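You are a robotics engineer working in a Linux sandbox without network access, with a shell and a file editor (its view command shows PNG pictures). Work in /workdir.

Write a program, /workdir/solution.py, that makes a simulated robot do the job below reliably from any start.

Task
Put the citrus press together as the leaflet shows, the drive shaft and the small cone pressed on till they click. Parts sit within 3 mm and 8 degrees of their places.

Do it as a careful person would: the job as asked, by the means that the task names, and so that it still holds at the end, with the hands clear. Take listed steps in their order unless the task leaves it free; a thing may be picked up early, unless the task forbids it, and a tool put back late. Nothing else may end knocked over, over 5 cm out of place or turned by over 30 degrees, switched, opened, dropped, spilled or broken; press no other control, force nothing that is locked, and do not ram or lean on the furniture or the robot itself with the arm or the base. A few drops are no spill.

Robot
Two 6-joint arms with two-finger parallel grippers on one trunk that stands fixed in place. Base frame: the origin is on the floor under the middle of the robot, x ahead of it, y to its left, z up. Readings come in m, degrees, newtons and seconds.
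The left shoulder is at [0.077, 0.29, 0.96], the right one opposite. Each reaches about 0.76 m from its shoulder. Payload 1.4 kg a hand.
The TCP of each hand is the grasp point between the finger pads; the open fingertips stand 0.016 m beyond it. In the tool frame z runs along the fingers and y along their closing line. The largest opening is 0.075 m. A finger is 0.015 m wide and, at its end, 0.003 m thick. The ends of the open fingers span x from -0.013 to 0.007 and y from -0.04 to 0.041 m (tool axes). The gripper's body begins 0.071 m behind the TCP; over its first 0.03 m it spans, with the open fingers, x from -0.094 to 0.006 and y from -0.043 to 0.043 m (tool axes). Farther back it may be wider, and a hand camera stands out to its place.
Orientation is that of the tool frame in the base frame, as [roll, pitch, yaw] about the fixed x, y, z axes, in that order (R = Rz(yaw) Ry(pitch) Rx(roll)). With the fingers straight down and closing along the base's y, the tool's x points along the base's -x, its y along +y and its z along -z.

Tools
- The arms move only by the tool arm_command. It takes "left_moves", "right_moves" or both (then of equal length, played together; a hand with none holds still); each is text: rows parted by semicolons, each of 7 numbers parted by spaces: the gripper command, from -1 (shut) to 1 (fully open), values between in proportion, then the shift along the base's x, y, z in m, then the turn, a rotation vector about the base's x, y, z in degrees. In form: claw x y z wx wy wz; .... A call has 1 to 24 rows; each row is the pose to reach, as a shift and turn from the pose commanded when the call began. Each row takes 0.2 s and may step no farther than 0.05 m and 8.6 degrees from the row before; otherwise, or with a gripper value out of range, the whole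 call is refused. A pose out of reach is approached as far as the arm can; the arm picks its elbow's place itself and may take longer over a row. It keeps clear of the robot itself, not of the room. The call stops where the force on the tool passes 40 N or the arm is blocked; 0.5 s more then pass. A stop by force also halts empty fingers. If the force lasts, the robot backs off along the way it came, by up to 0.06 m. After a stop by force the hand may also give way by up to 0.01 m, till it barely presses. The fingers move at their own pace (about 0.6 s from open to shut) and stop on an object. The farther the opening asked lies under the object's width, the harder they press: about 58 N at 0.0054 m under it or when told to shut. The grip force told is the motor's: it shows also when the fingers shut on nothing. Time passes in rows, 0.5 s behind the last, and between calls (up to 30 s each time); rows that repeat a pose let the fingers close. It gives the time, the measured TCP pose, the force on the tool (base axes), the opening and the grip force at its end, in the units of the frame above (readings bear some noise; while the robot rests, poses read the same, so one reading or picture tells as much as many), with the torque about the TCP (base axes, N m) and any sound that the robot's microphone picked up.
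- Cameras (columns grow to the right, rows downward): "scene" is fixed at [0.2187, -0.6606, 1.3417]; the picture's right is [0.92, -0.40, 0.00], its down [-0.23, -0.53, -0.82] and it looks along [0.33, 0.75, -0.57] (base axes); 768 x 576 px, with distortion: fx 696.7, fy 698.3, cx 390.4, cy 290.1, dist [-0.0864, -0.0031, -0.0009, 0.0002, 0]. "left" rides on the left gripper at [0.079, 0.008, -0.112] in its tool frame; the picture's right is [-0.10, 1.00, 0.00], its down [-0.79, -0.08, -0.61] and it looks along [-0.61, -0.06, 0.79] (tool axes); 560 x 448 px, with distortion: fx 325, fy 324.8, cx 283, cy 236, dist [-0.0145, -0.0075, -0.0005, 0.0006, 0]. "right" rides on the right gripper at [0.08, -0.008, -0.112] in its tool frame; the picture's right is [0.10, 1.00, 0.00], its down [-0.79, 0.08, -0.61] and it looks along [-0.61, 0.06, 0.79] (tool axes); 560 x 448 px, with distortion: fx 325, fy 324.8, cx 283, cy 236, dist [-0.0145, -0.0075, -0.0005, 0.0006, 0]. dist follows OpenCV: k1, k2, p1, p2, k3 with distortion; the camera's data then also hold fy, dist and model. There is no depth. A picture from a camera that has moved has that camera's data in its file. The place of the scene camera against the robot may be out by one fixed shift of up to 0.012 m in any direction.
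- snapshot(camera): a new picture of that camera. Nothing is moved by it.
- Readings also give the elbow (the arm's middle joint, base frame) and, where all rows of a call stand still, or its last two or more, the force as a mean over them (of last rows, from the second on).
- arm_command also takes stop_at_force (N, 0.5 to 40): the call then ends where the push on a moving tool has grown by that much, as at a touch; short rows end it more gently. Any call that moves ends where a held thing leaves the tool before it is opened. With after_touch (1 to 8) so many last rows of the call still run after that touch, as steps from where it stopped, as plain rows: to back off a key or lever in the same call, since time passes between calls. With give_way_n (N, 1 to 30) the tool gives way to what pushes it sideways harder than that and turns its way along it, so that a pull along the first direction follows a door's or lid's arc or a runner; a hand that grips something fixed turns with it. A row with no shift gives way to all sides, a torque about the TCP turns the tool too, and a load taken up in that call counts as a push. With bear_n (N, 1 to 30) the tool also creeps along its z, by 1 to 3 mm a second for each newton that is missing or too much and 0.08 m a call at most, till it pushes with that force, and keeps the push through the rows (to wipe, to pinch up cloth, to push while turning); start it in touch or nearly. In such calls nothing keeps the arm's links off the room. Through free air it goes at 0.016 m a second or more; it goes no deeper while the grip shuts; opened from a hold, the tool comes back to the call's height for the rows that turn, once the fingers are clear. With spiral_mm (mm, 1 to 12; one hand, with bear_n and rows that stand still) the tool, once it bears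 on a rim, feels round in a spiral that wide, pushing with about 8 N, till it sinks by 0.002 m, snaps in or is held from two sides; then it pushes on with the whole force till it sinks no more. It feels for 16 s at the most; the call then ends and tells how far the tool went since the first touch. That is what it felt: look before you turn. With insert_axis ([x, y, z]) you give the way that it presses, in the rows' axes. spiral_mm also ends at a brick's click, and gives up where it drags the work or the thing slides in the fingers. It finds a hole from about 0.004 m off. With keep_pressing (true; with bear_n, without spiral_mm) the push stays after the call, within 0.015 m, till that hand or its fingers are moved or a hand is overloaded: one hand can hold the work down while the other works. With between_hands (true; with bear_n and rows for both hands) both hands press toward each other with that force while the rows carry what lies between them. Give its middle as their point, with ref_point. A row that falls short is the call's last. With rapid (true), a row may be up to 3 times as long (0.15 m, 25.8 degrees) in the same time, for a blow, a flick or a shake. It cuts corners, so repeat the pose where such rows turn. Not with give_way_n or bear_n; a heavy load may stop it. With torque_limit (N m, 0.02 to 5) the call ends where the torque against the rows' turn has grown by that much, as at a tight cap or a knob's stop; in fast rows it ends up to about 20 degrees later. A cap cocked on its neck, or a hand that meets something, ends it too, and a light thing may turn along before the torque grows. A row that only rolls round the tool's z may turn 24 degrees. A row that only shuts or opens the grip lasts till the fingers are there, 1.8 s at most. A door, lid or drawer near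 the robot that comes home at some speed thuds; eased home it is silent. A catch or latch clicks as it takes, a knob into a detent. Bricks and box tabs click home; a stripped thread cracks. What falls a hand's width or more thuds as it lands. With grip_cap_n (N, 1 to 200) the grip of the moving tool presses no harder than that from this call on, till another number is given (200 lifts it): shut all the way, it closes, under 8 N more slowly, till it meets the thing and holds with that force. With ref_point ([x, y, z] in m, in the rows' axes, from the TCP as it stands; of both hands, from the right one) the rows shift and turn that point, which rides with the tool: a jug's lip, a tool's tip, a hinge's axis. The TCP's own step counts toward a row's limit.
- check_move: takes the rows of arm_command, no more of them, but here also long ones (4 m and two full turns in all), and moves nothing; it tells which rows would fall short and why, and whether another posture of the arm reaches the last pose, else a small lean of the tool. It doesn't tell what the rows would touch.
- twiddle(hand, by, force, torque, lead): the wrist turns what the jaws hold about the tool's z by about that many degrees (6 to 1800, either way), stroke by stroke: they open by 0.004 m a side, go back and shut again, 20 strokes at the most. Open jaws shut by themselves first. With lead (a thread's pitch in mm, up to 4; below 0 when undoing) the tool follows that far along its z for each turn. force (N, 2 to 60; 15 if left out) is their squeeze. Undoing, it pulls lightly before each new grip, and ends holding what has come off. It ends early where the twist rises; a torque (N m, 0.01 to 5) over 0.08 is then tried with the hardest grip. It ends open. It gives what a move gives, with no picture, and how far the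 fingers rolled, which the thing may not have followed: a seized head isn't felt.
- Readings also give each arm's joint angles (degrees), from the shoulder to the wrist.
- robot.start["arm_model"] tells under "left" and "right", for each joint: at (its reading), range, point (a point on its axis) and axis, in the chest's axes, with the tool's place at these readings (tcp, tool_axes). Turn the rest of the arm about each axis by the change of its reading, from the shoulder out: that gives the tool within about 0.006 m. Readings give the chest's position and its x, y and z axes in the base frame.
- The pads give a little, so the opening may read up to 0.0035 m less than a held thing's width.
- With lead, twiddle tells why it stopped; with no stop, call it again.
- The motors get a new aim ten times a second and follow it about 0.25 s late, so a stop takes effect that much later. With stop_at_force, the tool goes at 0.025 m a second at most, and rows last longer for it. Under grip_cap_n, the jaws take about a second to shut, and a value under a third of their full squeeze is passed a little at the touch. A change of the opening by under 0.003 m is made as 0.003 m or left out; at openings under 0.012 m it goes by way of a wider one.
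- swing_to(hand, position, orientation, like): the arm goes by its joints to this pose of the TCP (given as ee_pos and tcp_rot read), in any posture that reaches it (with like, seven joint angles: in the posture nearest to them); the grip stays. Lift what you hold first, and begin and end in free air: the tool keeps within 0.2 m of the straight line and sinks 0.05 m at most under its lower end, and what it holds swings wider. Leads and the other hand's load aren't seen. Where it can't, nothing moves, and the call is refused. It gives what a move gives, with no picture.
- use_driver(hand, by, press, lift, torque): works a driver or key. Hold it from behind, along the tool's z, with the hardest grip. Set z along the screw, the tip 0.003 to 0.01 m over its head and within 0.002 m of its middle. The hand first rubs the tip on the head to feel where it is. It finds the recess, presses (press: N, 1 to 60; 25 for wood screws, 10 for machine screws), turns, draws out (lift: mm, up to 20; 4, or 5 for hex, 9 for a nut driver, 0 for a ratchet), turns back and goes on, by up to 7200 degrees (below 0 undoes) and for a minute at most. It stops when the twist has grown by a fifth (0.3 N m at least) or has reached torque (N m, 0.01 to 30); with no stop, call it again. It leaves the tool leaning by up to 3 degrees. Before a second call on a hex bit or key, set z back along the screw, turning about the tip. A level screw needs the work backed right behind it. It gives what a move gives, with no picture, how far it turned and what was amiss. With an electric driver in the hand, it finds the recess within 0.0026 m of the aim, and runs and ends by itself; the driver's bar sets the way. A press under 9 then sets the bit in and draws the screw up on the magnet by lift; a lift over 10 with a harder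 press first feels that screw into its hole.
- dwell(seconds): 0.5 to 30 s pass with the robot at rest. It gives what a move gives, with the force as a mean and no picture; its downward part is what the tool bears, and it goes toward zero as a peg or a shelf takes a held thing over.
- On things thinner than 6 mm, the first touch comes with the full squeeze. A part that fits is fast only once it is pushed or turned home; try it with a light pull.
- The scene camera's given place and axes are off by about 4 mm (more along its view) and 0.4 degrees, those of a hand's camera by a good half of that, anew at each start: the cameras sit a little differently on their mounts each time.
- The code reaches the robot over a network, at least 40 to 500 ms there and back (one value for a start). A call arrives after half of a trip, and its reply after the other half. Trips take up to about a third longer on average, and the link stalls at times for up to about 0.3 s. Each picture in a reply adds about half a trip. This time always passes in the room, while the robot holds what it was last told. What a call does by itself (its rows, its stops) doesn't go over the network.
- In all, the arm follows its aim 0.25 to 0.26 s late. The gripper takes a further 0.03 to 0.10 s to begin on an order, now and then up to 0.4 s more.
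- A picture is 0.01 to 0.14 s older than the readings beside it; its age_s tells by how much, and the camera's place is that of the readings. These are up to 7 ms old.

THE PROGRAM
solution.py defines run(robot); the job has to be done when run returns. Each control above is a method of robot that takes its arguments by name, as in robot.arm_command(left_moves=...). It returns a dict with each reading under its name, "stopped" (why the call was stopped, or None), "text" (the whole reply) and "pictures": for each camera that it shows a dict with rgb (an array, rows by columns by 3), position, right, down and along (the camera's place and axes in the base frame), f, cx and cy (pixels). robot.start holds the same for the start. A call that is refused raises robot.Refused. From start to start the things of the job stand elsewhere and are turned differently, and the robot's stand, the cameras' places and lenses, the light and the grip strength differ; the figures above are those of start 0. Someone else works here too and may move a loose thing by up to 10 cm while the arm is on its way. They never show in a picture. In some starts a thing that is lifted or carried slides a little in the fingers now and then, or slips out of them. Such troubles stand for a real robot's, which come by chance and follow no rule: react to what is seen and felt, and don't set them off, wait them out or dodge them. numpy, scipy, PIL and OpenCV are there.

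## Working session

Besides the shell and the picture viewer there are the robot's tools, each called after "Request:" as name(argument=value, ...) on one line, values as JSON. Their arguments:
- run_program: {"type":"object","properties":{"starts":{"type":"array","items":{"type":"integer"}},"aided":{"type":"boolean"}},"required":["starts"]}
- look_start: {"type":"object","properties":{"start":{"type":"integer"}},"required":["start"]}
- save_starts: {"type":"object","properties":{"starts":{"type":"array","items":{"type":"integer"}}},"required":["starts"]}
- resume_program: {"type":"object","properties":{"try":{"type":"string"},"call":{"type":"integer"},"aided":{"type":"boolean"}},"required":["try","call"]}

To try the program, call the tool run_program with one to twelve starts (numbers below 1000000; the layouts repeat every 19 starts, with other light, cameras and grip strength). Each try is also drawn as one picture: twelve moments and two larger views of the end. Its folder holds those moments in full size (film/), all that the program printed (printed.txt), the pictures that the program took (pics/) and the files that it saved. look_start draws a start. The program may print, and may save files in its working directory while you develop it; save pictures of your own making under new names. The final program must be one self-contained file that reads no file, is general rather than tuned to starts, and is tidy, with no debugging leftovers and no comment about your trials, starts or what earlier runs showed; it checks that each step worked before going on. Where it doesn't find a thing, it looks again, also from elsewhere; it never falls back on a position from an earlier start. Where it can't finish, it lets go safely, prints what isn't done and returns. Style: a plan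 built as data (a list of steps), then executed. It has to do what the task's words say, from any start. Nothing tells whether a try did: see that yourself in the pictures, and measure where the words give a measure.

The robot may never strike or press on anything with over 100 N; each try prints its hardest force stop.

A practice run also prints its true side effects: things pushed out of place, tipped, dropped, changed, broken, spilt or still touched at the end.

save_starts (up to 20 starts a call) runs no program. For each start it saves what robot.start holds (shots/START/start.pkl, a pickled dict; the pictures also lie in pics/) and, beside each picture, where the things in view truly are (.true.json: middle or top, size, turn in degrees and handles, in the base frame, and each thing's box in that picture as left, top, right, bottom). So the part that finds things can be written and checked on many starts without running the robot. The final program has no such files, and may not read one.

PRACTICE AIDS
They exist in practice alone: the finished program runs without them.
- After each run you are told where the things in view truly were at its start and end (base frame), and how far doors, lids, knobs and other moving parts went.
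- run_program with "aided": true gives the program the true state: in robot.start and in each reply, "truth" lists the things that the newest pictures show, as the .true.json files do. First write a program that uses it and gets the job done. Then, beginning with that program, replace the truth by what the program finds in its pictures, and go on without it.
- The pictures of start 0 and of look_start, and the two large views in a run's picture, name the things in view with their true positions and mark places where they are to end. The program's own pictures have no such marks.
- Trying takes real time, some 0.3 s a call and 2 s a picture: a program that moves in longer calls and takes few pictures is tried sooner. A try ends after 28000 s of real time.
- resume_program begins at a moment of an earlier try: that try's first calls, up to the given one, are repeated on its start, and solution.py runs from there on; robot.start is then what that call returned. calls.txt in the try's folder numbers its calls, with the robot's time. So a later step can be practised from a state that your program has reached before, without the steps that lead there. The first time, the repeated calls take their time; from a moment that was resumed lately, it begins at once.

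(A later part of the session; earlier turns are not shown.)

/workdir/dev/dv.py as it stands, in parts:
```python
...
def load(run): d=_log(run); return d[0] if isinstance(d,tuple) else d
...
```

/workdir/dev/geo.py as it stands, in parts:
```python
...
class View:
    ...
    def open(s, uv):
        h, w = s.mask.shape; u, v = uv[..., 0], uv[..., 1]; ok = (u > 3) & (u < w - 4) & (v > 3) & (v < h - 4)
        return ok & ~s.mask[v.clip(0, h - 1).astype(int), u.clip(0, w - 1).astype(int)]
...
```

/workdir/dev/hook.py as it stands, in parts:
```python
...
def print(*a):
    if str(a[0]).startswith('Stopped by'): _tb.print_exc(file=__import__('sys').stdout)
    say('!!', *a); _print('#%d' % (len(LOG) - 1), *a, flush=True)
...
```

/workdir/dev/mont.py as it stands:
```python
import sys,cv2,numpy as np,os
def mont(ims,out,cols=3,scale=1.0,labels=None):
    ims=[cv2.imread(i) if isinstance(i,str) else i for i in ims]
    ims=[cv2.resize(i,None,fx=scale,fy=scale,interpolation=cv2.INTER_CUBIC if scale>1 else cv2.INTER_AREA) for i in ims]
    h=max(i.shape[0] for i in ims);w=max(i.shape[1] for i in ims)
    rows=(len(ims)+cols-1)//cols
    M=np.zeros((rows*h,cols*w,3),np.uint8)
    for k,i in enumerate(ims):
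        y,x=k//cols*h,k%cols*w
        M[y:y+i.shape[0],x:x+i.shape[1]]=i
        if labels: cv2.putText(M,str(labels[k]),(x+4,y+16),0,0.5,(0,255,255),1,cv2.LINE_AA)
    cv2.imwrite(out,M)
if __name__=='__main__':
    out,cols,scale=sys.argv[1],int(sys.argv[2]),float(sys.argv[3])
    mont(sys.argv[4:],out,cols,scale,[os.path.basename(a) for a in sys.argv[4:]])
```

View /workdir/tmp/a.png

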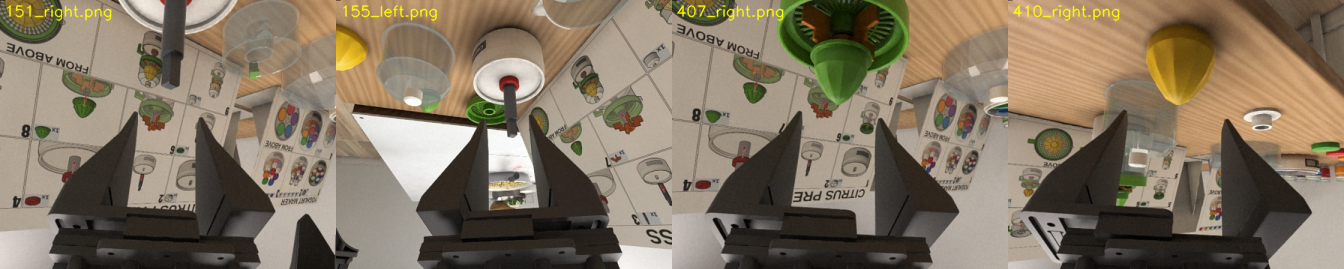

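Request:
run_program(starts=[108,109,110,111,113,114,115,121,122,125,126,131])

```text
start 108: the program ran to its end; ended at 826 s after 499 calls; force stops 0; side effects: none; picture: runs/022_start108/film.png
truly, at the start (base frame, m): citrus press base middle [0.417, -0.027, 0.772], turned -88.0 degrees; seal ring middle [0.326, -0.032, 0.745], turned -168.0 degrees; juice jug middle [0.479, 0.13, 0.766], turned 50.0 degrees; pulp strainer middle [0.467, -0.178, 0.752], turned 91.0 degrees; pulp wiper middle [0.274, 0.16, 0.753], turned -5.0 degrees; large cone middle [0.219, -0.178, 0.765], turned 81.0 degrees; dust cover middle [0.346, -0.16, 0.787], turned -91.0 degrees; drive shaft middle [0.278, 0.053, 0.79], turned -63.0 degrees; small cone middle [0.232, -0.031, 0.759], turned 98.0 degrees; shaft holder middle [0.278, 0.053, 0.751], turned -63.0 degrees; clear dome middle [0.435, 0.305, 0.782], turned -90.0 degrees; green jar lid middle [0.265, 0.38, 0.746], turned -90.0 degrees; leaflet middle [0.619, -0.015, 0.885], turned -90.0 degrees; red jar lid middle [0.265, 0.47, 0.746], turned -90.0 degrees; yoghurt maker middle [0.43, 0.525, 0.766], turned -90.0 degrees
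truly, at the end (base frame, m): citrus press base middle [0.418, -0.027, 0.772], turned -88.0 degrees; seal ring middle [0.418, -0.026, 0.795], turned -169.0 degrees; juice jug middle [0.418, -0.033, 0.816], turned -88.0 degrees; pulp strainer middle [0.418, -0.026, 0.847], turned 107.0 degrees; pulp wiper middle [0.418, -0.027, 0.855], turned -88.0 degrees; large cone middle [0.418, -0.027, 0.896], turned 25.0 degrees; dust cover middle [0.417, -0.027, 0.899], turned -75.0 degrees; drive shaft middle [0.418, -0.027, 0.836], turned -89.0 degrees; small cone middle [0.418, -0.027, 0.887], turned 93.0 degrees; red jar lid middle [0.265, 0.47, 0.746], turned -90.0 degrees; green jar lid middle [0.265, 0.38, 0.746], turned -90.0 degrees; orange jar lid middle [0.265, 0.56, 0.746], turned -90.0 degrees; yoghurt maker middle [0.43, 0.525, 0.766], turned -90.0 degrees; clear dome middle [0.435, 0.305, 0.782], turned -90.0 degrees; leaflet middle [0.619, 0.525, 0.885], turned -90.0 degrees
seal ring: it slipped out of the fingers
small cone: it is not where it was
large cone: stopped in row 2 (right hand): the arm was blocked (forearm on something outside); the commanded pose is now the measured one
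The citrus press is together.

start 109: the program ran to its end; ended at 781 s after 497 calls; force stops 0; side effects: none; picture: runs/022_start109/film.png
truly, at the start (base frame, m): citrus press base middle [0.415, 0.085, 0.772], turned -90.0 degrees; seal ring middle [0.261, 0.318, 0.745], turned -6.0 degrees; juice jug middle [0.479, 0.23, 0.766], turned 50.0 degrees; pulp strainer middle [0.47, -0.047, 0.752], turned -99.0 degrees; pulp wiper middle [0.341, 0.202, 0.753], turned -89.0 degrees; large cone middle [0.217, -0.05, 0.765], turned -16.0 degrees; dust cover middle [0.331, -0.055, 0.787], turned 90.0 degrees; drive shaft middle [0.25, 0.193, 0.79], turned -106.0 degrees; small cone middle [0.287, 0.067, 0.759], turned -117.0 degrees; shaft holder middle [0.25, 0.193, 0.751], turned -106.0 degrees; clear dome middle [0.435, 0.405, 0.782], turned -90.0 degrees; leaflet middle [0.619, 0.085, 0.885], turned -90.0 degrees; green jar lid middle [0.265, 0.48, 0.746], turned -90.0 degrees; red jar lid middle [0.265, 0.57, 0.746], turned -90.0 degrees
truly, at the end (base frame, m): citrus press base middle [0.415, 0.085, 0.772], turned -90.0 degrees; juice jug middle [0.414, 0.079, 0.816], turned -96.0 degrees; pulp strainer middle [0.414, 0.086, 0.847], turned -85.0 degrees; pulp wiper middle [0.415, 0.085, 0.855], turned -91.0 degrees; large cone middle [0.414, 0.085, 0.896], turned -150.0 degrees; dust cover middle [0.413, 0.086, 0.899], turned 89.0 degrees; drive shaft middle [0.415, 0.085, 0.836], turned 178.0 degrees; red jar lid middle [0.265, 0.57, 0.746], turned -90.0 degrees; clear dome middle [0.435, 0.405, 0.782], turned -90.0 degrees; orange jar lid middle [0.265, 0.66, 0.746], turned -90.0 degrees; yoghurt maker middle [0.43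, 0.625, 0.766], turned -90.0 degrees; shaft holder middle [0.249, 0.192, 0.751], turned -106.0 degrees; leaflet middle [0.619, 0.625, 0.885], turned -90.0 degrees; blue yoghurt jar middle [0.41, 0.785, 0.773], turned -90.0 degrees; orange yoghurt jar middle [0.328, 0.83, 0.773], turned -90.0 degrees
large cone: stopped in row 6 (left hand): the held thing left the tool; the commanded pose is now the measured one
large cone: it slipped out of the fingers
The citrus press is together.

start 110: the program ran to its end; ended at 658 s after 427 calls; force stops 0; side effects: none; picture: runs/022_start110/film.png
truly, at the start (base frame, m): citrus press base middle [0.485, -0.123, 0.772], turned -84.0 degrees; seal ring middle [0.308, -0.077, 0.745], turned -170.0 degrees; juice jug middle [0.529, 0.03, 0.766], turned 50.0 degrees; pulp strainer middle [0.53, -0.26, 0.752], turned -90.0 degrees; pulp wiper middle [0.389, -0.007, 0.753], turned -88.0 degrees; large cone middle [0.28, -0.266, 0.765], turned -48.0 degrees; dust cover middle [0.397, -0.26, 0.787], turned -90.0 degrees; drive shaft middle [0.293, 0.014, 0.79], turned -113.0 degrees; small cone middle [0.352, -0.158, 0.759], turned -9.0 degrees; shaft holder middle [0.293, 0.014, 0.751], turned -113.0 degrees; green jar lid middle [0.315, 0.28, 0.746], turned -90.0 degrees; clear dome middle [0.485, 0.205, 0.782], turned -90.0 degrees; red jar lid middle [0.315, 0.37, 0.746], turned -90.0 degrees; leaflet middle [0.669, -0.115, 0.885], turned -90.0 degrees
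truly, at the end (base frame, m): citrus press base middle [0.487, -0.125, 0.772], turned -79.0 degrees; pulp strainer middle [0.486, -0.125, 0.847], turned -94.0 degrees; pulp wiper middle [0.487, -0.125, 0.855], turned -84.0 degrees; dust cover middle [0.485, -0.125, 0.899], turned -82.0 degrees; drive shaft middle [0.487, -0.125, 0.836], turned -171.0 degrees; small cone middle [0.487, -0.125, 0.887], turned 7.0 degrees; orange yoghurt jar middle [0.378, 0.63, 0.773], turned -90.0 degrees; yoghurt maker middle [0.48, 0.425, 0.766], turned -90.0 degrees; blue yoghurt jar middle [0.46, 0.585, 0.773], turned -90.0 degrees; green yoghurt jar middle [0.545, 0.585, 0.773], turned -90.0 degrees; clear dome middle [0.485, 0.205, 0.782], turned -90.0 degrees; leaflet middle [0.669, 0.425, 0.885], turned -90.0 degrees
The citrus press is together.

start 111: the program ran to its end; ended at 713 s after 404 calls; force stops 0; side effects: none; picture: runs/022_start111/film.png
truly, at the start (base frame, m): citrus press base middle [0.515, 0.035, 0.772], turned -90.0 degrees; seal ring middle [0.323, 0.254, 0.745], turned -90.0 degrees; juice jug middle [0.579, 0.18, 0.766], turned 50.0 degrees; pulp strainer middle [0.522, -0.108, 0.752], turned 162.0 degrees; pulp wiper middle [0.445, 0.18, 0.753], turned -90.0 degrees; large cone middle [0.324, 0.002, 0.765], turned -85.0 degrees; dust cover middle [0.374, -0.099, 0.787], turned 87.0 degrees; drive shaft middle [0.362, 0.17, 0.79], turned -100.0 degrees; small cone middle [0.408, 0.081, 0.759], turned 132.0 degrees; shaft holder middle [0.362, 0.17, 0.751], turned -100.0 degrees; clear dome middle [0.535, 0.355, 0.782], turned -90.0 degrees; green jar lid middle [0.365, 0.43, 0.746], turned -90.0 degrees; red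 jar lid middle [0.365, 0.52, 0.746], turned -90.0 degrees; leaflet middle [0.719, 0.035, 0.885], turned -90.0 degrees
truly, at the end (base frame, m): citrus press base middle [0.515, 0.035, 0.772], turned -90.0 degrees; seal ring middle [0.515, 0.035, 0.795], turned -112.0 degrees; juice jug middle [0.515, 0.029, 0.816], turned -86.0 degrees; pulp strainer middle [0.514, 0.035, 0.847], turned 178.0 degrees; pulp wiper middle [0.515, 0.035, 0.855], turned -89.0 degrees; large cone middle [0.514, 0.035, 0.896], turned -69.0 degrees; dust cover middle [0.513, 0.035, 0.899], turned 104.0 degrees; green jar lid middle [0.365, 0.43, 0.746], turned -90.0 degrees; red jar lid middle [0.365, 0.52, 0.746], turned -90.0 degrees; orange jar lid middle [0.365, 0.61, 0.746], turned -90.0 degrees; clear dome middle [0.535, 0.355, 0.782], turned -90.0 degrees; yoghurt maker middle [0.53, 0.575, 0.766], turned -90.0 degrees; orange yoghurt jar middle [0.428, 0.78, 0.773], turned -90.0 degrees; blue yoghurt jar middle [0.51, 0.735, 0.773], turned -90.0 degrees
wiper: it is not where it was
The citrus press is together.

start 113: the program ran to its end; ended at 772 s after 462 calls; force stops 0; side effects: none; picture: runs/022_start113/film.png
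truly, at the start (base frame, m): citrus press base middle [0.431, -0.087, 0.772], turned -91.0 degrees; seal ring middle [0.247, -0.152, 0.745], turned 65.0 degrees; juice jug middle [0.479, 0.08, 0.766], turned 50.0 degrees; pulp strainer middle [0.48, -0.21, 0.752], turned -90.0 degrees; pulp wiper middle [0.337, 0.043, 0.753], turned -86.0 degrees; large cone middle [0.243, -0.227, 0.765], turned 171.0 degrees; dust cover middle [0.35, -0.216, 0.787], turned -89.0 degrees; drive shaft middle [0.237, 0.088, 0.79], turned -97.0 degrees; small cone middle [0.27, -0.077, 0.759], turned -118.0 degrees; shaft holder middle [0.237, 0.088, 0.751], turned -97.0 degrees; clear dome middle [0.435, 0.255, 0.782], turned -90.0 degrees; green jar lid middle [0.265, 0.33, 0.746], turned -90.0 degrees; leaflet middle [0.619, -0.065, 0.885], turned -90.0 degrees; red jar lid middle [0.265, 0.42, 0.746], turned -90.0 degrees; yoghurt maker middle [0.43, 0.475, 0.766], turned -90.0 degrees
truly, at the end (base frame, m): citrus press base middle [0.432, -0.092, 0.772], turned -85.0 degrees; juice jug middle [0.432, -0.098, 0.816], turned -85.0 degrees; pulp strainer middle [0.431, -0.092, 0.847], turned -55.0 degrees; pulp wiper middle [0.432, -0.092, 0.855], turned -85.0 degrees; large cone middle [0.431, -0.092, 0.896], turned -145.0 degrees; dust cover middle [0.43, -0.092, 0.899], turned -76.0 degrees; drive shaft middle [0.432, -0.092, 0.836], turned -176.0 degrees; green yoghurt jar middle [0.495, 0.635, 0.773], turned -90.0 degrees; leaflet middle [0.619, 0.475, 0.885], turned -90.0 degrees; shaft holder middle [0.236, 0.086, 0.751], turned -97.0 degrees
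The citrus press is together.

start 114: the program ran to its end; ended at 959 s after 556 calls; force stops 0; side effects: none; picture: runs/022_start114/film.png
truly, at the start (base frame, m): citrus press base middle [0.596, -0.067, 0.772], turned -90.0 degrees; seal ring middle [0.397, -0.221, 0.745], turned -131.0 degrees; juice jug middle [0.629, 0.08, 0.766], turned 50.0 degrees; pulp strainer middle [0.629, -0.205, 0.752], turned -91.0 degrees; pulp wiper middle [0.478, 0.041, 0.753], turned -98.0 degrees; large cone middle [0.352, -0.139, 0.765], turned 25.0 degrees; dust cover middle [0.5, -0.202, 0.787], turned -90.0 degrees; drive shaft middle [0.402, 0.128, 0.79], turned -88.0 degrees; small cone middle [0.486, -0.058, 0.759], turned 45.0 degrees; shaft holder middle [0.402, 0.128, 0.751], turned -88.0 degrees; green jar lid middle [0.415, 0.33, 0.746], turned -90.0 degrees; clear dome middle [0.585, 0.255, 0.782], turned -90.0 degrees
truly, at the end (base frame, m): citrus press base middle [0.596, -0.069, 0.772], turned -88.0 degrees; seal ring middle [0.596, -0.069, 0.795], turned -84.0 degrees; juice jug middle [0.596, -0.076, 0.816], turned -88.0 degrees; pulp strainer middle [0.596, -0.07, 0.847], turned -104.0 degrees; pulp wiper middle [0.597, -0.069, 0.855], turned -89.0 degrees; large cone middle [0.596, -0.069, 0.896], turned 27.0 degrees; dust cover middle [0.595, -0.07, 0.899], turned -87.0 degrees; drive shaft middle [0.596, -0.069, 0.836], turned -89.0 degrees; clear dome middle [0.585, 0.255, 0.782], turned -90.0 degrees
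seal ring: it is not where it was
seal ring: it has turned between the fingers
seal ring: it needs another grip
The citrus press is together.

start 115: the program ran to its end; ended at 663 s after 458 calls; force stops 0; side effects: none; picture: runs/022_start115/film.png
truly, at the start (base frame, m): citrus press base middle [0.49, 0.028, 0.772], turned -96.0 degrees; seal ring middle [0.273, 0.258, 0.745], turned 71.0 degrees; juice jug middle [0.529, 0.18, 0.766], turned 50.0 degrees; pulp strainer middle [0.53, -0.117, 0.752], turned -94.0 degrees; pulp wiper middle [0.391, 0.195, 0.753], turned 95.0 degrees; large cone middle [0.296, -0.065, 0.765], turned -112.0 degrees; dust cover middle [0.407, -0.114, 0.787], turned -92.0 degrees; drive shaft middle [0.306, 0.172, 0.79], turned -93.0 degrees; small cone middle [0.368, 0.061, 0.759], turned -53.0 degrees; shaft holder middle [0.306, 0.172, 0.751], turned -93.0 degrees; clear dome middle [0.485, 0.355, 0.782], turned -90.0 degrees; green jar lid middle [0.315, 0.43, 0.746], turned -90.0 degrees; leaflet middle [0.669, 0.035, 0.885], turned -90.0 degrees; red jar lid middle [0.315, 0.52, 0.746], turned -90.0 degrees
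truly, at the end (base frame, m): citrus press base middle [0.49, 0.028, 0.772], turned -96.0 degrees; seal ring middle [0.49, 0.029, 0.795], turned 11.0 degrees; juice jug middle [0.489, 0.021, 0.816], turned -97.0 degrees; pulp strainer middle [0.489, 0.027, 0.847], turned -85.0 degrees; pulp wiper middle [0.49, 0.028, 0.855], turned 84.0 degrees; large cone middle [0.49, 0.028, 0.896], turned -87.0 degrees; dust cover middle [0.489, 0.026, 0.899], turned -79.0 degrees; drive shaft middle [0.49, 0.028, 0.836], turned -96.0 degrees; shaft holder middle [0.305, 0.17, 0.751], turned -94.0 degrees; leaflet middle [0.669, 0.575, 0.885], turned -90.0 degrees
seal ring: it does not look as it should
dust cover: stopped in row 4 (left hand): the held thing left the tool; the commanded pose is now the measured one
dust cover: it slipped out of the fingers
The citrus press is together.

start 121: the program ran to its end; ended at 747 s after 485 calls; force stops 0; side effects: none; picture: runs/022_start121/film.png
truly, at the start (base frame, m): citrus press base middle [0.431, -0.024, 0.772], turned -89.0 degrees; seal ring middle [0.207, -0.105, 0.745], turned 31.0 degrees; juice jug middle [0.479, 0.13, 0.766], turned 50.0 degrees; pulp strainer middle [0.468, -0.174, 0.752], turned -87.0 degrees; pulp wiper middle [0.335, 0.104, 0.753], turned -81.0 degrees; large cone middle [0.219, -0.185, 0.765], turned 6.0 degrees; dust cover middle [0.339, -0.158, 0.787], turned -85.0 degrees; drive shaft middle [0.235, 0.07, 0.79], turned -113.0 degrees; small cone middle [0.247, -0.028, 0.759], turned -5.0 degrees; shaft holder middle [0.235, 0.07, 0.751], turned -113.0 degrees; clear dome middle [0.435, 0.305, 0.782], turned -90.0 degrees; green jar lid middle [0.265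, 0.38, 0.746], turned -90.0 degrees; leaflet middle [0.619, -0.015, 0.885], turned -90.0 degrees; red jar lid middle [0.265, 0.47, 0.746], turned -90.0 degrees
truly, at the end (base frame, m): citrus press base middle [0.431, -0.023, 0.772], turned -89.0 degrees; seal ring middle [0.431, -0.023, 0.795], turned 138.0 degrees; juice jug middle [0.431, -0.03, 0.816], turned -90.0 degrees; pulp strainer middle [0.431, -0.024, 0.847], turned -74.0 degrees; pulp wiper middle [0.431, -0.023, 0.855], turned -89.0 degrees; large cone middle [0.431, -0.023, 0.896], turned 110.0 degrees; dust cover middle [0.43, -0.025, 0.899], turned -86.0 degrees; drive shaft middle [0.431, -0.024, 0.836], turned -88.0 degrees; small cone middle [0.431, -0.024, 0.887], turned -89.0 degrees; red jar lid middle [0.265, 0.47, 0.746], turned -90.0 degrees; green jar lid middle [0.265, 0.38, 0.746], turned -90.0 degrees; orange jar lid middle [0.265, 0.56, 0.746], turned -90.0 degrees; yoghurt maker middle [0.43, 0.525, 0.766], turned -90.0 degrees; clear dome middle [0.435, 0.305, 0.782], turned -90.0 degrees; leaflet middle [0.619, 0.525, 0.885], turned -90.0 degrees
seal ring: it has turned between the fingers
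seal ring: it has turned between the fingers
seal ring: it needs another grip
small cone: it is not where it was
The citrus press is together.

start 122: the program ran to its end; ended at 740 s after 444 calls; force stops 0; side effects: none; picture: runs/022_start122/film.png
truly, at the start (base frame, m): citrus press base middle [0.371, -0.076, 0.772], turned 92.0 degrees; seal ring middle [0.179, 0.053, 0.745], turned -178.0 degrees; juice jug middle [0.479, 0.08, 0.766], turned 50.0 degrees; pulp strainer middle [0.474, -0.223, 0.752], turned -86.0 degrees; pulp wiper middle [0.311, 0.076, 0.753], turned 68.0 degrees; large cone middle [0.223, -0.098, 0.765], turned 163.0 degrees; dust cover middle [0.33, -0.212, 0.787], turned -83.0 degrees; drive shaft middle [0.217, 0.122, 0.79], turned -84.0 degrees; small cone middle [0.224, -0.219, 0.759], turned 88.0 degrees; shaft holder middle [0.217, 0.122, 0.751], turned -84.0 degrees; leaflet middle [0.619, -0.065, 0.885], turned -90.0 degrees; clear dome middle [0.435, 0.255, 0.782], turned -90.0 degrees; green jar lid middle [0.265, 0.33, 0.746], turned -90.0 degrees
truly, at the end (base frame, m): citrus press base middle [0.372, -0.076, 0.772], turned 92.0 degrees; seal ring middle [0.371, -0.076, 0.795], turned 126.0 degrees; juice jug middle [0.372, -0.07, 0.816], turned 93.0 degrees; pulp strainer middle [0.371, -0.077, 0.847], turned -68.0 degrees; pulp wiper middle [0.372, -0.076, 0.855], turned 92.0 degrees; large cone middle [0.371, -0.077, 0.896], turned 30.0 degrees; dust cover middle [0.371, -0.077, 0.899], turned -96.0 degrees; drive shaft middle [0.372, -0.076, 0.836], turned 3.0 degrees; small cone middle [0.372, -0.076, 0.887], turned 93.0 degrees; clear dome middle [0.435, 0.255, 0.782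], turned -90.0 degrees; leaflet middle [0.619, 0.475, 0.885], turned -90.0 degrees; shaft holder middle [0.216, 0.123, 0.751], turned -84.0 degrees
jug: stopped in row 6 (left hand): the held thing left the tool; the commanded pose is now the measured one
jug: it slipped out of the fingers
jug: stopped in row 5 (left hand): the held thing left the tool; the commanded pose is now the measured one
jug: it slipped out of the fingers
dust cover: it is not where it was
The citrus press is together.

start 125: the program ran to its end; ended at 728 s after 521 calls; force stops 0; side effects: none; picture: runs/022_start125/film.png
truly, at the start (base frame, m): citrus press base middle [0.603, -0.026, 0.772], turned -96.0 degrees; seal ring middle [0.333, 0.182, 0.745], turned -53.0 degrees; juice jug middle [0.629, 0.13, 0.766], turned 50.0 degrees; pulp strainer middle [0.612, -0.17, 0.752], turned -89.0 degrees; pulp wiper middle [0.414, 0.239, 0.753], turned -92.0 degrees; large cone middle [0.369, -0.066, 0.765], turned -81.0 degrees; dust cover middle [0.472, -0.052, 0.787], turned -90.0 degrees; drive shaft middle [0.409, 0.11, 0.79], turned -103.0 degrees; small cone middle [0.484, -0.17, 0.759], turned -114.0 degrees; shaft holder middle [0.409, 0.11, 0.751], turned -103.0 degrees; green jar lid middle [0.415, 0.38, 0.746], turned -90.0 degrees; clear dome middle [0.585, 0.305, 0.782], turned -90.0 degrees; red jar lid middle [0.415, 0.47, 0.746], turned -90.0 degrees
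truly, at the end (base frame, m): citrus press base middle [0.602, -0.026, 0.772], turned -96.0 degrees; seal ring middle [0.602, -0.026, 0.795], turned -81.0 degrees; juice jug middle [0.601, -0.033, 0.816], turned -97.0 degrees; pulp strainer middle [0.601, -0.027, 0.847], turned -80.0 degrees; pulp wiper middle [0.603, -0.026, 0.855], turned -96.0 degrees; large cone middle [0.602, -0.026, 0.896], turned -88.0 degrees; dust cover middle [0.601, -0.027, 0.899], turned -96.0 degrees; drive shaft middle [0.602, -0.026, 0.836], turned -96.0 degrees; red jar lid middle [0.415, 0.47, 0.746], turned -90.0 degrees; green jar lid middle [0.415, 0.38, 0.746], turned -90.0 degrees; yoghurt maker middle [0.58, 0.525, 0.766], turned -90.0 degrees; clear dome middle [0.585, 0.305, 0.782], turned -90.0 degrees; orange yoghurt jar middle [0.478, 0.73, 0.773], turned -90.0 degrees; shaft holder middle [0.407, 0.111, 0.751], turned -103.0 degrees; blue yoghurt jar middle [0.56, 0.685, 0.773], turned -90.0 degrees
The citrus press is together.

start 126: the program ran to its end; ended at 747 s after 551 calls; force stops 0; side effects: none; picture: runs/022_start126/film.png
truly, at the start (base frame, m): citrus press base middle [0.552, 0.024, 0.772], turned -175.0 degrees; seal ring middle [0.371, -0.074, 0.745], turned 94.0 degrees; juice jug middle [0.629, 0.18, 0.766], turned 50.0 degrees; pulp strainer middle [0.62, -0.12, 0.752], turned -82.0 degrees; pulp wiper middle [0.477, 0.205, 0.753], turned -98.0 degrees; large cone middle [0.424, -0.001, 0.765], turned 151.0 degrees; dust cover middle [0.495, -0.123, 0.787], turned -92.0 degrees; drive shaft middle [0.378, 0.214, 0.79], turned -80.0 degrees; small cone middle [0.366, 0.114, 0.759], turned 149.0 degrees; shaft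 holder middle [0.378, 0.214, 0.751], turned -80.0 degrees; green jar lid middle [0.415, 0.43, 0.746], turned -90.0 degrees; clear dome middle [0.585, 0.355, 0.782], turned -90.0 degrees; red jar lid middle [0.415, 0.52, 0.746], turned -90.0 degrees
truly, at the end (base frame, m): pulp strainer middle [0.552, 0.024, 0.847], turned -17.0 degrees; large cone middle [0.553, 0.024, 0.896], turned 156.0 degrees; dust cover middle [0.552, 0.023, 0.899], turned -86.0 degrees; clear dome middle [0.585, 0.355, 0.782], turned -90.0 degrees
The citrus press is together.

start 131: the program ran to its end; ended at 776 s after 442 calls; force stops 0; side effects: none; picture: runs/022_start131/film.png
truly, at the start (base frame, m): citrus press base middle [0.395, -0.041, 0.772], turned 0.0 degrees; seal ring middle [0.498, -0.054, 0.745], turned 152.0 degrees; juice jug middle [0.529, 0.13, 0.766], turned 50.0 degrees; pulp strainer middle [0.525, -0.191, 0.752], turned 93.0 degrees; pulp wiper middle [0.363, 0.154, 0.753], turned -88.0 degrees; large cone middle [0.278, -0.173, 0.765], turned 135.0 degrees; dust cover middle [0.397, -0.16, 0.787], turned -90.0 degrees; drive shaft middle [0.267, 0.146, 0.79], turned -118.0 degrees; small cone middle [0.284, 0.044, 0.759], turned 51.0 degrees; shaft holder middle [0.267, 0.146, 0.751], turned -118.0 degrees; clear dome middle [0.485, 0.305, 0.782], turned -90.0 degrees; green jar lid middle [0.315, 0.38, 0.746], turned -90.0 degrees; leaflet middle [0.669, -0.015, 0.885], turned -90.0 degrees
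truly, at the end (base frame, m): citrus press base middle [0.395, -0.041, 0.772], turned 0.0 degrees; seal ring middle [0.394, -0.041, 0.795], turned -147.0 degrees; juice jug middle [0.401, -0.041, 0.816], turned 0.0 degrees; pulp strainer middle [0.394, -0.042, 0.847], turned 107.0 degrees; pulp wiper middle [0.395, -0.041, 0.855], turned -91.0 degrees; large cone middle [0.394, -0.041, 0.896], turned 150.0 degrees; dust cover middle [0.393, -0.042, 0.899], turned -75.0 degrees; drive shaft middle [0.395, -0.041, 0.836], turned 179.0 degrees; green jar lid middle [0.315, 0.38, 0.746], turned -90.0 degrees; yoghurt maker middle [0.48, 0.525, 0.766], turned -90.0 degrees; clear dome middle [0.485, 0.305, 0.782], turned -90.0 degrees; orange yoghurt jar middle [0.378, 0.73, 0.773], turned -90.0 degrees; blue yoghurt jar middle [0.46, 0.685, 0.773], turned -90.0 degrees; shaft holder middle [0.268, 0.146, 0.751], turned -118.0 degrees; green yoghurt jar middle [0.545, 0.685, 0.773], turned -90.0 degrees; leaflet middle [0.669, 0.525, 0.885], turned -90.0 degrees
seal ring: it is not where it was
seal ring: it is not where it was
The citrus press is together.
```

```bash
cd /workdir && cmp solution.py runs/022_start108/solution.py && echo same-as-run; cat runs/022_start108/printed.txt; ls runs/022_start108/film; grep -n -v "arm_command$\|snapshot$" runs/022_start108/calls.txt | head; ls runs/022_start108/pics/*.png | xargs -n1 basename | tail -24 | tr '\n' ' '; echo; grep snapshot runs/022_start108/calls.txt | tail -24 | tr '\n' ';'; echo; cat dev/hook.py
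```

```text
same-as-run
seal ring: it slipped out of the fingers
small cone: it is not where it was
large cone: stopped in row 2 (right hand): the arm was blocked (forearm on something outside); the commanded pose is now the measured one
The citrus press is together.
00_0s.png
01_57s.png
02_80s.png
03_115s.png
04_149s.png
05_213s.png
06_265s.png
07_369s.png
08_457s.png
09_632s.png
10_740s.png
11_826s.png
404_left.png 406_left.png 409_right.png 412_left.png 415_left.png 434_left.png 438_left.png 442_left.png 450_left.png 454_left.png 465_right.png 471_right.png 478_right.png 481_right.png 485_right.png 489_right.png 495_right.png 508_right.png 512_right.png 516_right.png 522_right.png 526_right.png 535_right.png 549_right.png 
360 588.2 s snapshot;362 593.0 s snapshot;364 598.9 s snapshot;367 608.0 s snapshot;370 611.1 s snapshot;388 638.4 s snapshot;392 652.9 s snapshot;396 657.5 s snapshot;403 666.8 s snapshot;407 676.7 s snapshot;418 700.6 s snapshot;423 707.2 s snapshot;430 720.5 s snapshot;433 724.3 s snapshot;437 730.3 s snapshot;441 737.9 s snapshot;446 744.1 s snapshot;459 761.9 s snapshot;463 772.9 s snapshot;467 777.3 s snapshot;472 784.5 s snapshot;476 791.6 s snapshot;485 804.0 s snapshot;498 821.2 s snapshot;


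# ---- development hook
import pickle as _pk, time as _time, traceback as _tb
np.set_printoptions(precision=1, suppress=True, linewidth=200)
LOG = []; VIEWS = []; _T0 = _time.time()
_STD = ('t:', 'left_', 'right_', 'chest', 'left joints allow', 'right joints allow')
class Proxy:
    def __init__(s, r): s.r = r; s.start = r.start; s.Refused = r.Refused; LOG.append(('start', {}, r.start))
    def __getattr__(s, name):
        def call(**kw):
            out = getattr(s.r, name)(**kw); LOG.append((name, kw, {k: v for k, v in out.items() if k != 'pictures'}))
            if name != 'snapshot':
                extra = [l for l in out['text'].split('\n') if not l.startswith(_STD)]
                opt = {k: v for k, v in kw.items() if not k.endswith('_moves') and k != 'insert_axis'}
                h = 'left' if 'left_moves' in kw else 'right'
                if extra or opt: say(h[0], opt, 'F', out[h + '_wrist_force'], 'w', out[h + '_grip_width'], out[h + '_gripper_force'], extra or '')
            return out
        return call
_F = open('detail.txt', 'w'); _print = print
def say(*a): _print('#%d' % (len(LOG) - 1), *a, file=_F, flush=True)
def print(*a):
    if str(a[0]).startswith('Stopped by'): _tb.print_exc(file=__import__('sys').stdout)
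    say('!!', *a); _print('#%d' % (len(LOG) - 1), *a, flush=True)
def short(n): return n.split()[-1][:3] + n[0]
def _wrap(cls, name, after=None, before=None):
    f = getattr(cls, name)
    def g(s, *a, **k):
        if before: before(s, *a, **k)
        r = f(s, *a, **k)
        if after: after(s, r, *a, **k)
        return r
    setattr(cls, name, g)
_track = Rig.track
def _t(s, view, *a, **k):
    before = s.belief.copy(); seen = _track(s, view, *a, **k)
    VIEWS.append((len(LOG) - 1, view.camera, dict(view.data, rgb=cv2.imencode('.png', view.data['rgb'])[1]), before, s.belief.copy()))
    say(' v%d' % (len(VIEWS) - 1), view.camera[0], ' '.join('%s %.2f(%.1f)' % (short(n), q, 1000 * np.linalg.norm(s.belief.where(n, view.lens)[:3, 3] - before.where(n, view.lens)[:3, 3])) for n, q in seen.items()))
    return seen
Rig.track = _t
def rel(job, a, b):
    if not job.rig.belief.knows(a) or (b and not job.rig.belief.knows(b)): return '?'
    T = job.where(a, b); return '%s in %s: %s tilt %.1f head %.1f' % (short(a), b, T[:3, 3] * 1000, tilt(T), heading(T))
def inhand(job):
    p = job.step.part; h = job.rig.holder(p); T = job.where(p, h)
    return 'in hand %s lean %.1f w %.1f f %.1f' % (T[:3, 3] * 1000, np.arctan2(-T[0, 2], -T[2, 2]) / DEG, job.rig.belief.opening[h] * 1000, job.rig.reading[h + '_gripper_force'])
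_wrap(Rig, 'search', lambda s, r, view, name, *a: (r or len(VIEWS) > 3) and say('  search', view.camera[0], name, r and (s.belief.parent[name], s.belief.where(name)[:3, 3] * 1000)))
_wrap(Belief, 'respin', lambda s, r, name, d: say('  RESPIN', name, '%.1f' % d))
_wrap(Rig, 'refit', lambda s, r, view, name, *a: say('  refit', name, '%.2f' % r))
_wrap(Rig, 'thread', lambda s, r, hand, name, goal, h, *a: say('  thread', round(h, 1), r, s.miss(name, goal), 'z%.0f' % (s.strain(hand)[2] / MM)))
def strain(r, h): return gap(read_pose(r.reading, h), r.command[h]) / (MM, MM, MM, DEG, DEG, DEG)
_wrap(Rig, 'travel', lambda s, r, h, g: np.abs(strain(s, h)[:3]).max() > 11 and say('  STRAIN', strain(s, h)))
_wrap(Rig, 'wiggle', lambda s, r, h, *a: say('  WIGGLE', strain(s, h)))
_wrap(Rig, 'press', lambda s, r, h, st, p, f: say('  press', f, 'F', s.reading.get(h + '_mean force'), 'moved', gap(link_poses(h, st)[-1], read_pose(s.reading, h)) / (MM, MM, MM, DEG, DEG, DEG)))
_wrap(Job, 'watch', lambda s, r: say('  ', inhand(s)))
_wrap(Job, 'pick', before=lambda s, m: say('PICK', m.step.part, m.hand, 'cost %.1f' % m.cost, 'yaw %d lean %d' % (heading(s.where(s.step.part) @ m.grasp @ turn(Y, 180)), 180 - tilt(m.grasp)), 'stop', None if m.stop is None else (m.stop[:2, 3] * 1000, round(heading(m.stop)))))
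_wrap(Job, 'push_home', lambda s, r, t: say('  home', s.rig.miss(s.step.part, s.goal(t))))
_wrap(Job, 'inspect', lambda s, r: say('  socket', rel(s, s.step.part, s.rig.holder(s.step.part))))
_wrap(Job, 'survey', lambda s, r: (say('SURVEY', np.array(s.rig.bounds) * 1000, rel(s, 'base', None), s.missing(), 'lead', s.rig.lead('base'), 'dome', s.rig.belief.knows('yoghurt dome')), checkpoint(s, 'survey')))
_wrap(Job, 'carry_out', lambda s, r, step: (say('DONE' if r else 'FAILED', rel(s, step.part, 'base'), 't %.0f real %.0f' % (s.rig.reading['t'], _time.time() - _T0)), checkpoint(s, short(step.part))))
def dump():
    _pk.dump((LOG, [(i, c, d, x.__dict__, y.__dict__) for i, c, d, x, y in VIEWS]), open('log.pkl', 'wb'))
def checkpoint(job, tag):
    r = job.rig; n = max(i for i, l in enumerate(LOG) if l[0] != 'snapshot')
    _pk.dump((r.belief.__dict__, {k: v for k, v in r.__dict__.items() if k not in ('robot', 'belief')}, job.done), open('cp_%s_%d.pkl' % (tag, n), 'wb'))
def restore(robot, path):
    b, rd, done = _pk.load(open(path, 'rb')); job = Job.__new__(Job); job.done = done; job.step = None; job.sweeps = Counter(); job.sightings = Counter()
    r = job.rig = Rig.__new__(Rig); r.belief = Belief(); r.belief.__dict__ = b; r.__dict__.update(rd); r.robot = robot; r.__dict__.setdefault('command', {h: read_pose(robot.start, h) for h in SIDE}); return job
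_run = run
def run(robot):
    try: _run(Proxy(robot))
    except Exception: _tb.print_exc(file=__import__('sys').stdout)
    finally: dump()
```

View /workdir/runs/022_start108/film.png

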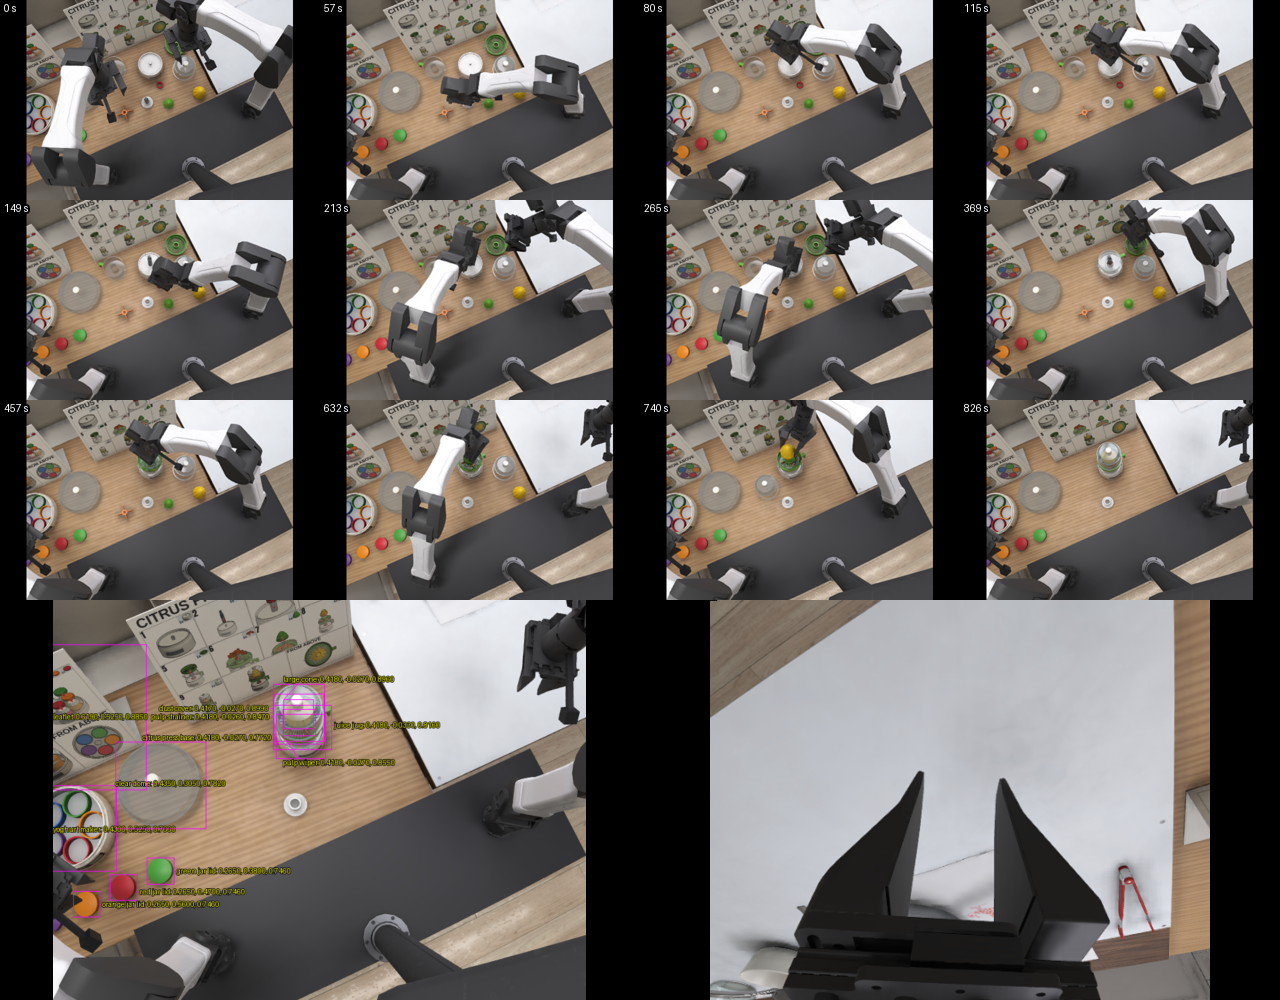

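```bash
cd /workdir/runs/022_start108 && python /workdir/dev/mont.py /workdir/tmp/a.png 3 0.8 film/10_740s.png pics/{485_right,489_right,495_right,508_right,512_right}.png; sed -n 430,462p calls.txt | tr '\n' ';'; echo; for k in 481 485 489 495 508; do python -c "
import json;j=json.load(open('pics/${k}_right.json'));print($k,{k:j[k] for k in j if k in('position','along','right','down')})"; done
```

```text
430 720.5 s snapshot;431 721.9 s arm_command;432 724.1 s arm_command;433 724.3 s snapshot;434 725.9 s arm_command;435 728.0 s arm_command;436 730.0 s arm_command;437 730.3 s snapshot;438 733.0 s arm_command;439 736.3 s arm_command;440 737.6 s arm_command;441 737.9 s snapshot;442 739.6 s arm_command;443 741.2 s arm_command;444 742.5 s arm_command;445 743.8 s arm_command;446 744.1 s snapshot;447 745.6 s arm_command;448 746.8 s arm_command;449 747.9 s arm_command;450 749.1 s arm_command;451 750.2 s arm_command;452 751.4 s arm_command;453 752.7 s arm_command;454 753.8 s arm_command;455 755.8 s arm_command;456 756.9 s arm_command;457 759.1 s arm_command;458 761.6 s arm_command;459 761.9 s snapshot;460 766.2 s arm_command;461 770.9 s arm_command;462 772.6 s arm_command;
481 {'position': [0.1941, -0.1856, 0.8969], 'right': [-0.1259, 0.9879, 0.0906], 'down': [0.9671, 0.1019, 0.2333], 'along': [0.2213, 0.1171, -0.9682]}
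485 {'position': [0.1922, -0.1865, 0.9283], 'right': [-0.1258, 0.9883, 0.0857], 'down': [0.9679, 0.1034, 0.2291], 'along': [0.2176, 0.1117, -0.9696]}
489 {'position': [0.3899, -0.0115, 1.069], 'right': [0.7702, 0.6242, 0.1308], 'down': [0.5997, -0.7787, 0.1846], 'along': [0.217, -0.0637, -0.9741]}
495 {'position': [0.393, -0.0214, 1.0617], 'right': [0.7654, 0.6295, 0.1337], 'down': [0.6082, -0.7756, 0.1691], 'along': [0.2101, -0.0481, -0.9765]}
508 {'position': [0.3926, -0.0169, 1.0973], 'right': [0.7662, 0.6276, 0.1382], 'down': [0.601, -0.776, 0.1913], 'along': [0.2274, -0.0635, -0.9718]}
```

View /workdir/tmp/a.png

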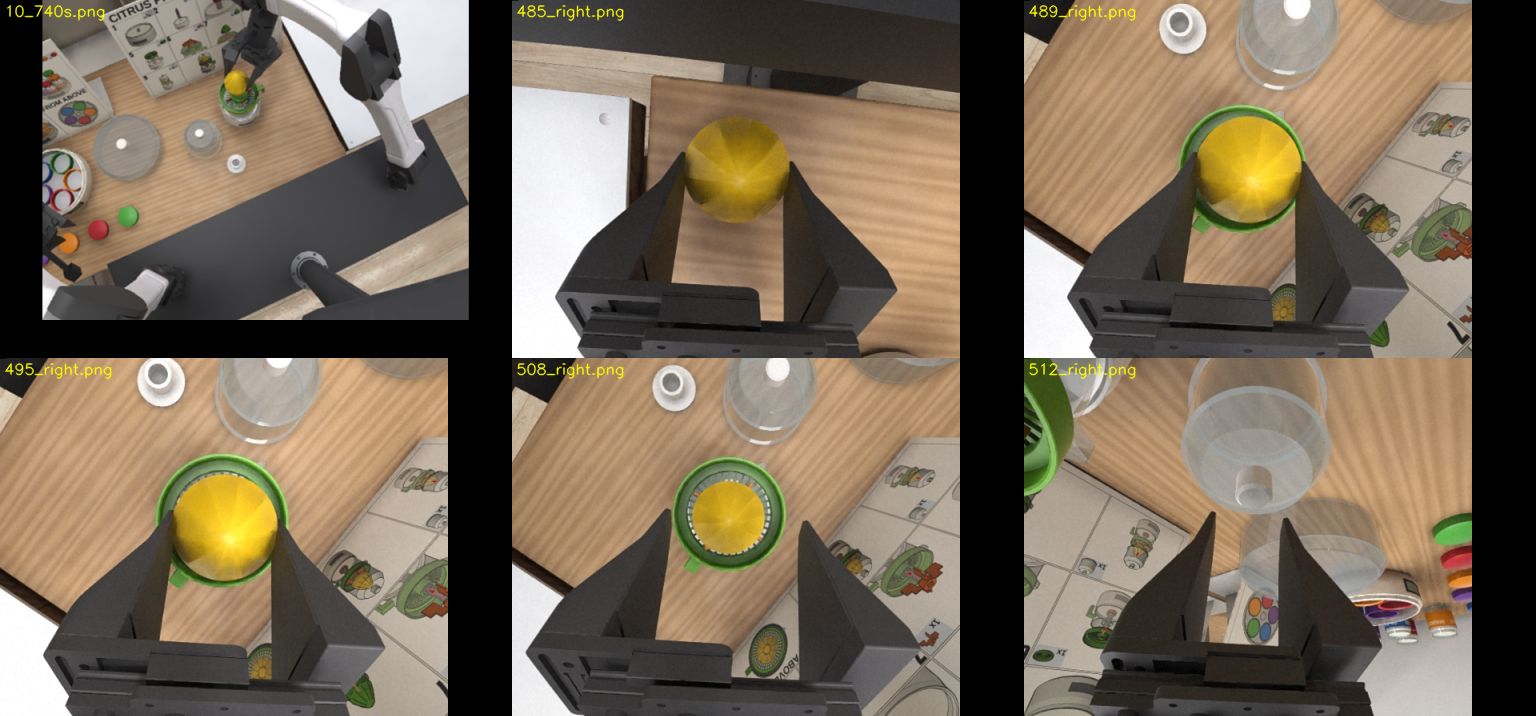

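```bash
cd /workdir/runs/022_start108 && python /workdir/dev/mont.py /workdir/tmp/a.png 4 0.68 pics/{465_right,471_right,478_right,481_right}.png; sed -n 412,438p calls.txt | tr '\n' ';'; echo; for k in 465 471 478 481; do python -c "
import json;j=json.load(open('pics/${k}_right.json'));print($k,{k:j[k] for k in j if k in('position','along')})"; done; cd /workdir; grep -h "blocked" runs/*/printed.txt runs/*/detail.txt | cut -c1-220 | sort | uniq -c | sort -rn | head -20; grep -l "blocked" runs/*/printed.txt
```

```text
412 684.9 s arm_command;413 686.2 s arm_command;414 688.3 s arm_command;415 690.1 s arm_command;416 696.7 s arm_command;417 700.3 s arm_command;418 700.6 s snapshot;419 702.2 s arm_command;420 703.4 s arm_command;421 705.5 s arm_command;422 706.9 s arm_command;423 707.2 s snapshot;424 709.0 s arm_command;425 710.1 s arm_command;426 711.2 s arm_command;427 713.2 s arm_command;428 715.1 s arm_command;429 720.2 s arm_command;430 720.5 s snapshot;431 721.9 s arm_command;432 724.1 s arm_command;433 724.3 s snapshot;434 725.9 s arm_command;435 728.0 s arm_command;436 730.0 s arm_command;437 730.3 s snapshot;438 733.0 s arm_command;
465 {'position': [0.2071, -0.1909, 0.9589], 'along': [0.1609, 0.2017, -0.9662]}
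471 {'position': [0.2013, -0.1901, 0.905], 'along': [0.1527, 0.2094, -0.9658]}
478 {'position': [0.1926, -0.183, 0.9474], 'along': [0.2325, 0.1218, -0.9649]}
481 {'position': [0.1941, -0.1856, 0.8969], 'along': [0.2213, 0.1171, -0.9682]}
      1 large cone: stopped in row 2 (right hand): the arm was blocked (forearm on something outside); the commanded pose is now the measured one
      1 #359 r {} F [-6.0, -3.7, -0.4] w 0.0406 59.5 ['heard: snap', 'stops so far: 1', 'stopped in row 9 (right hand): the arm was blocked; the commanded pose is now the measured one']
runs/022_start108/printed.txt
```

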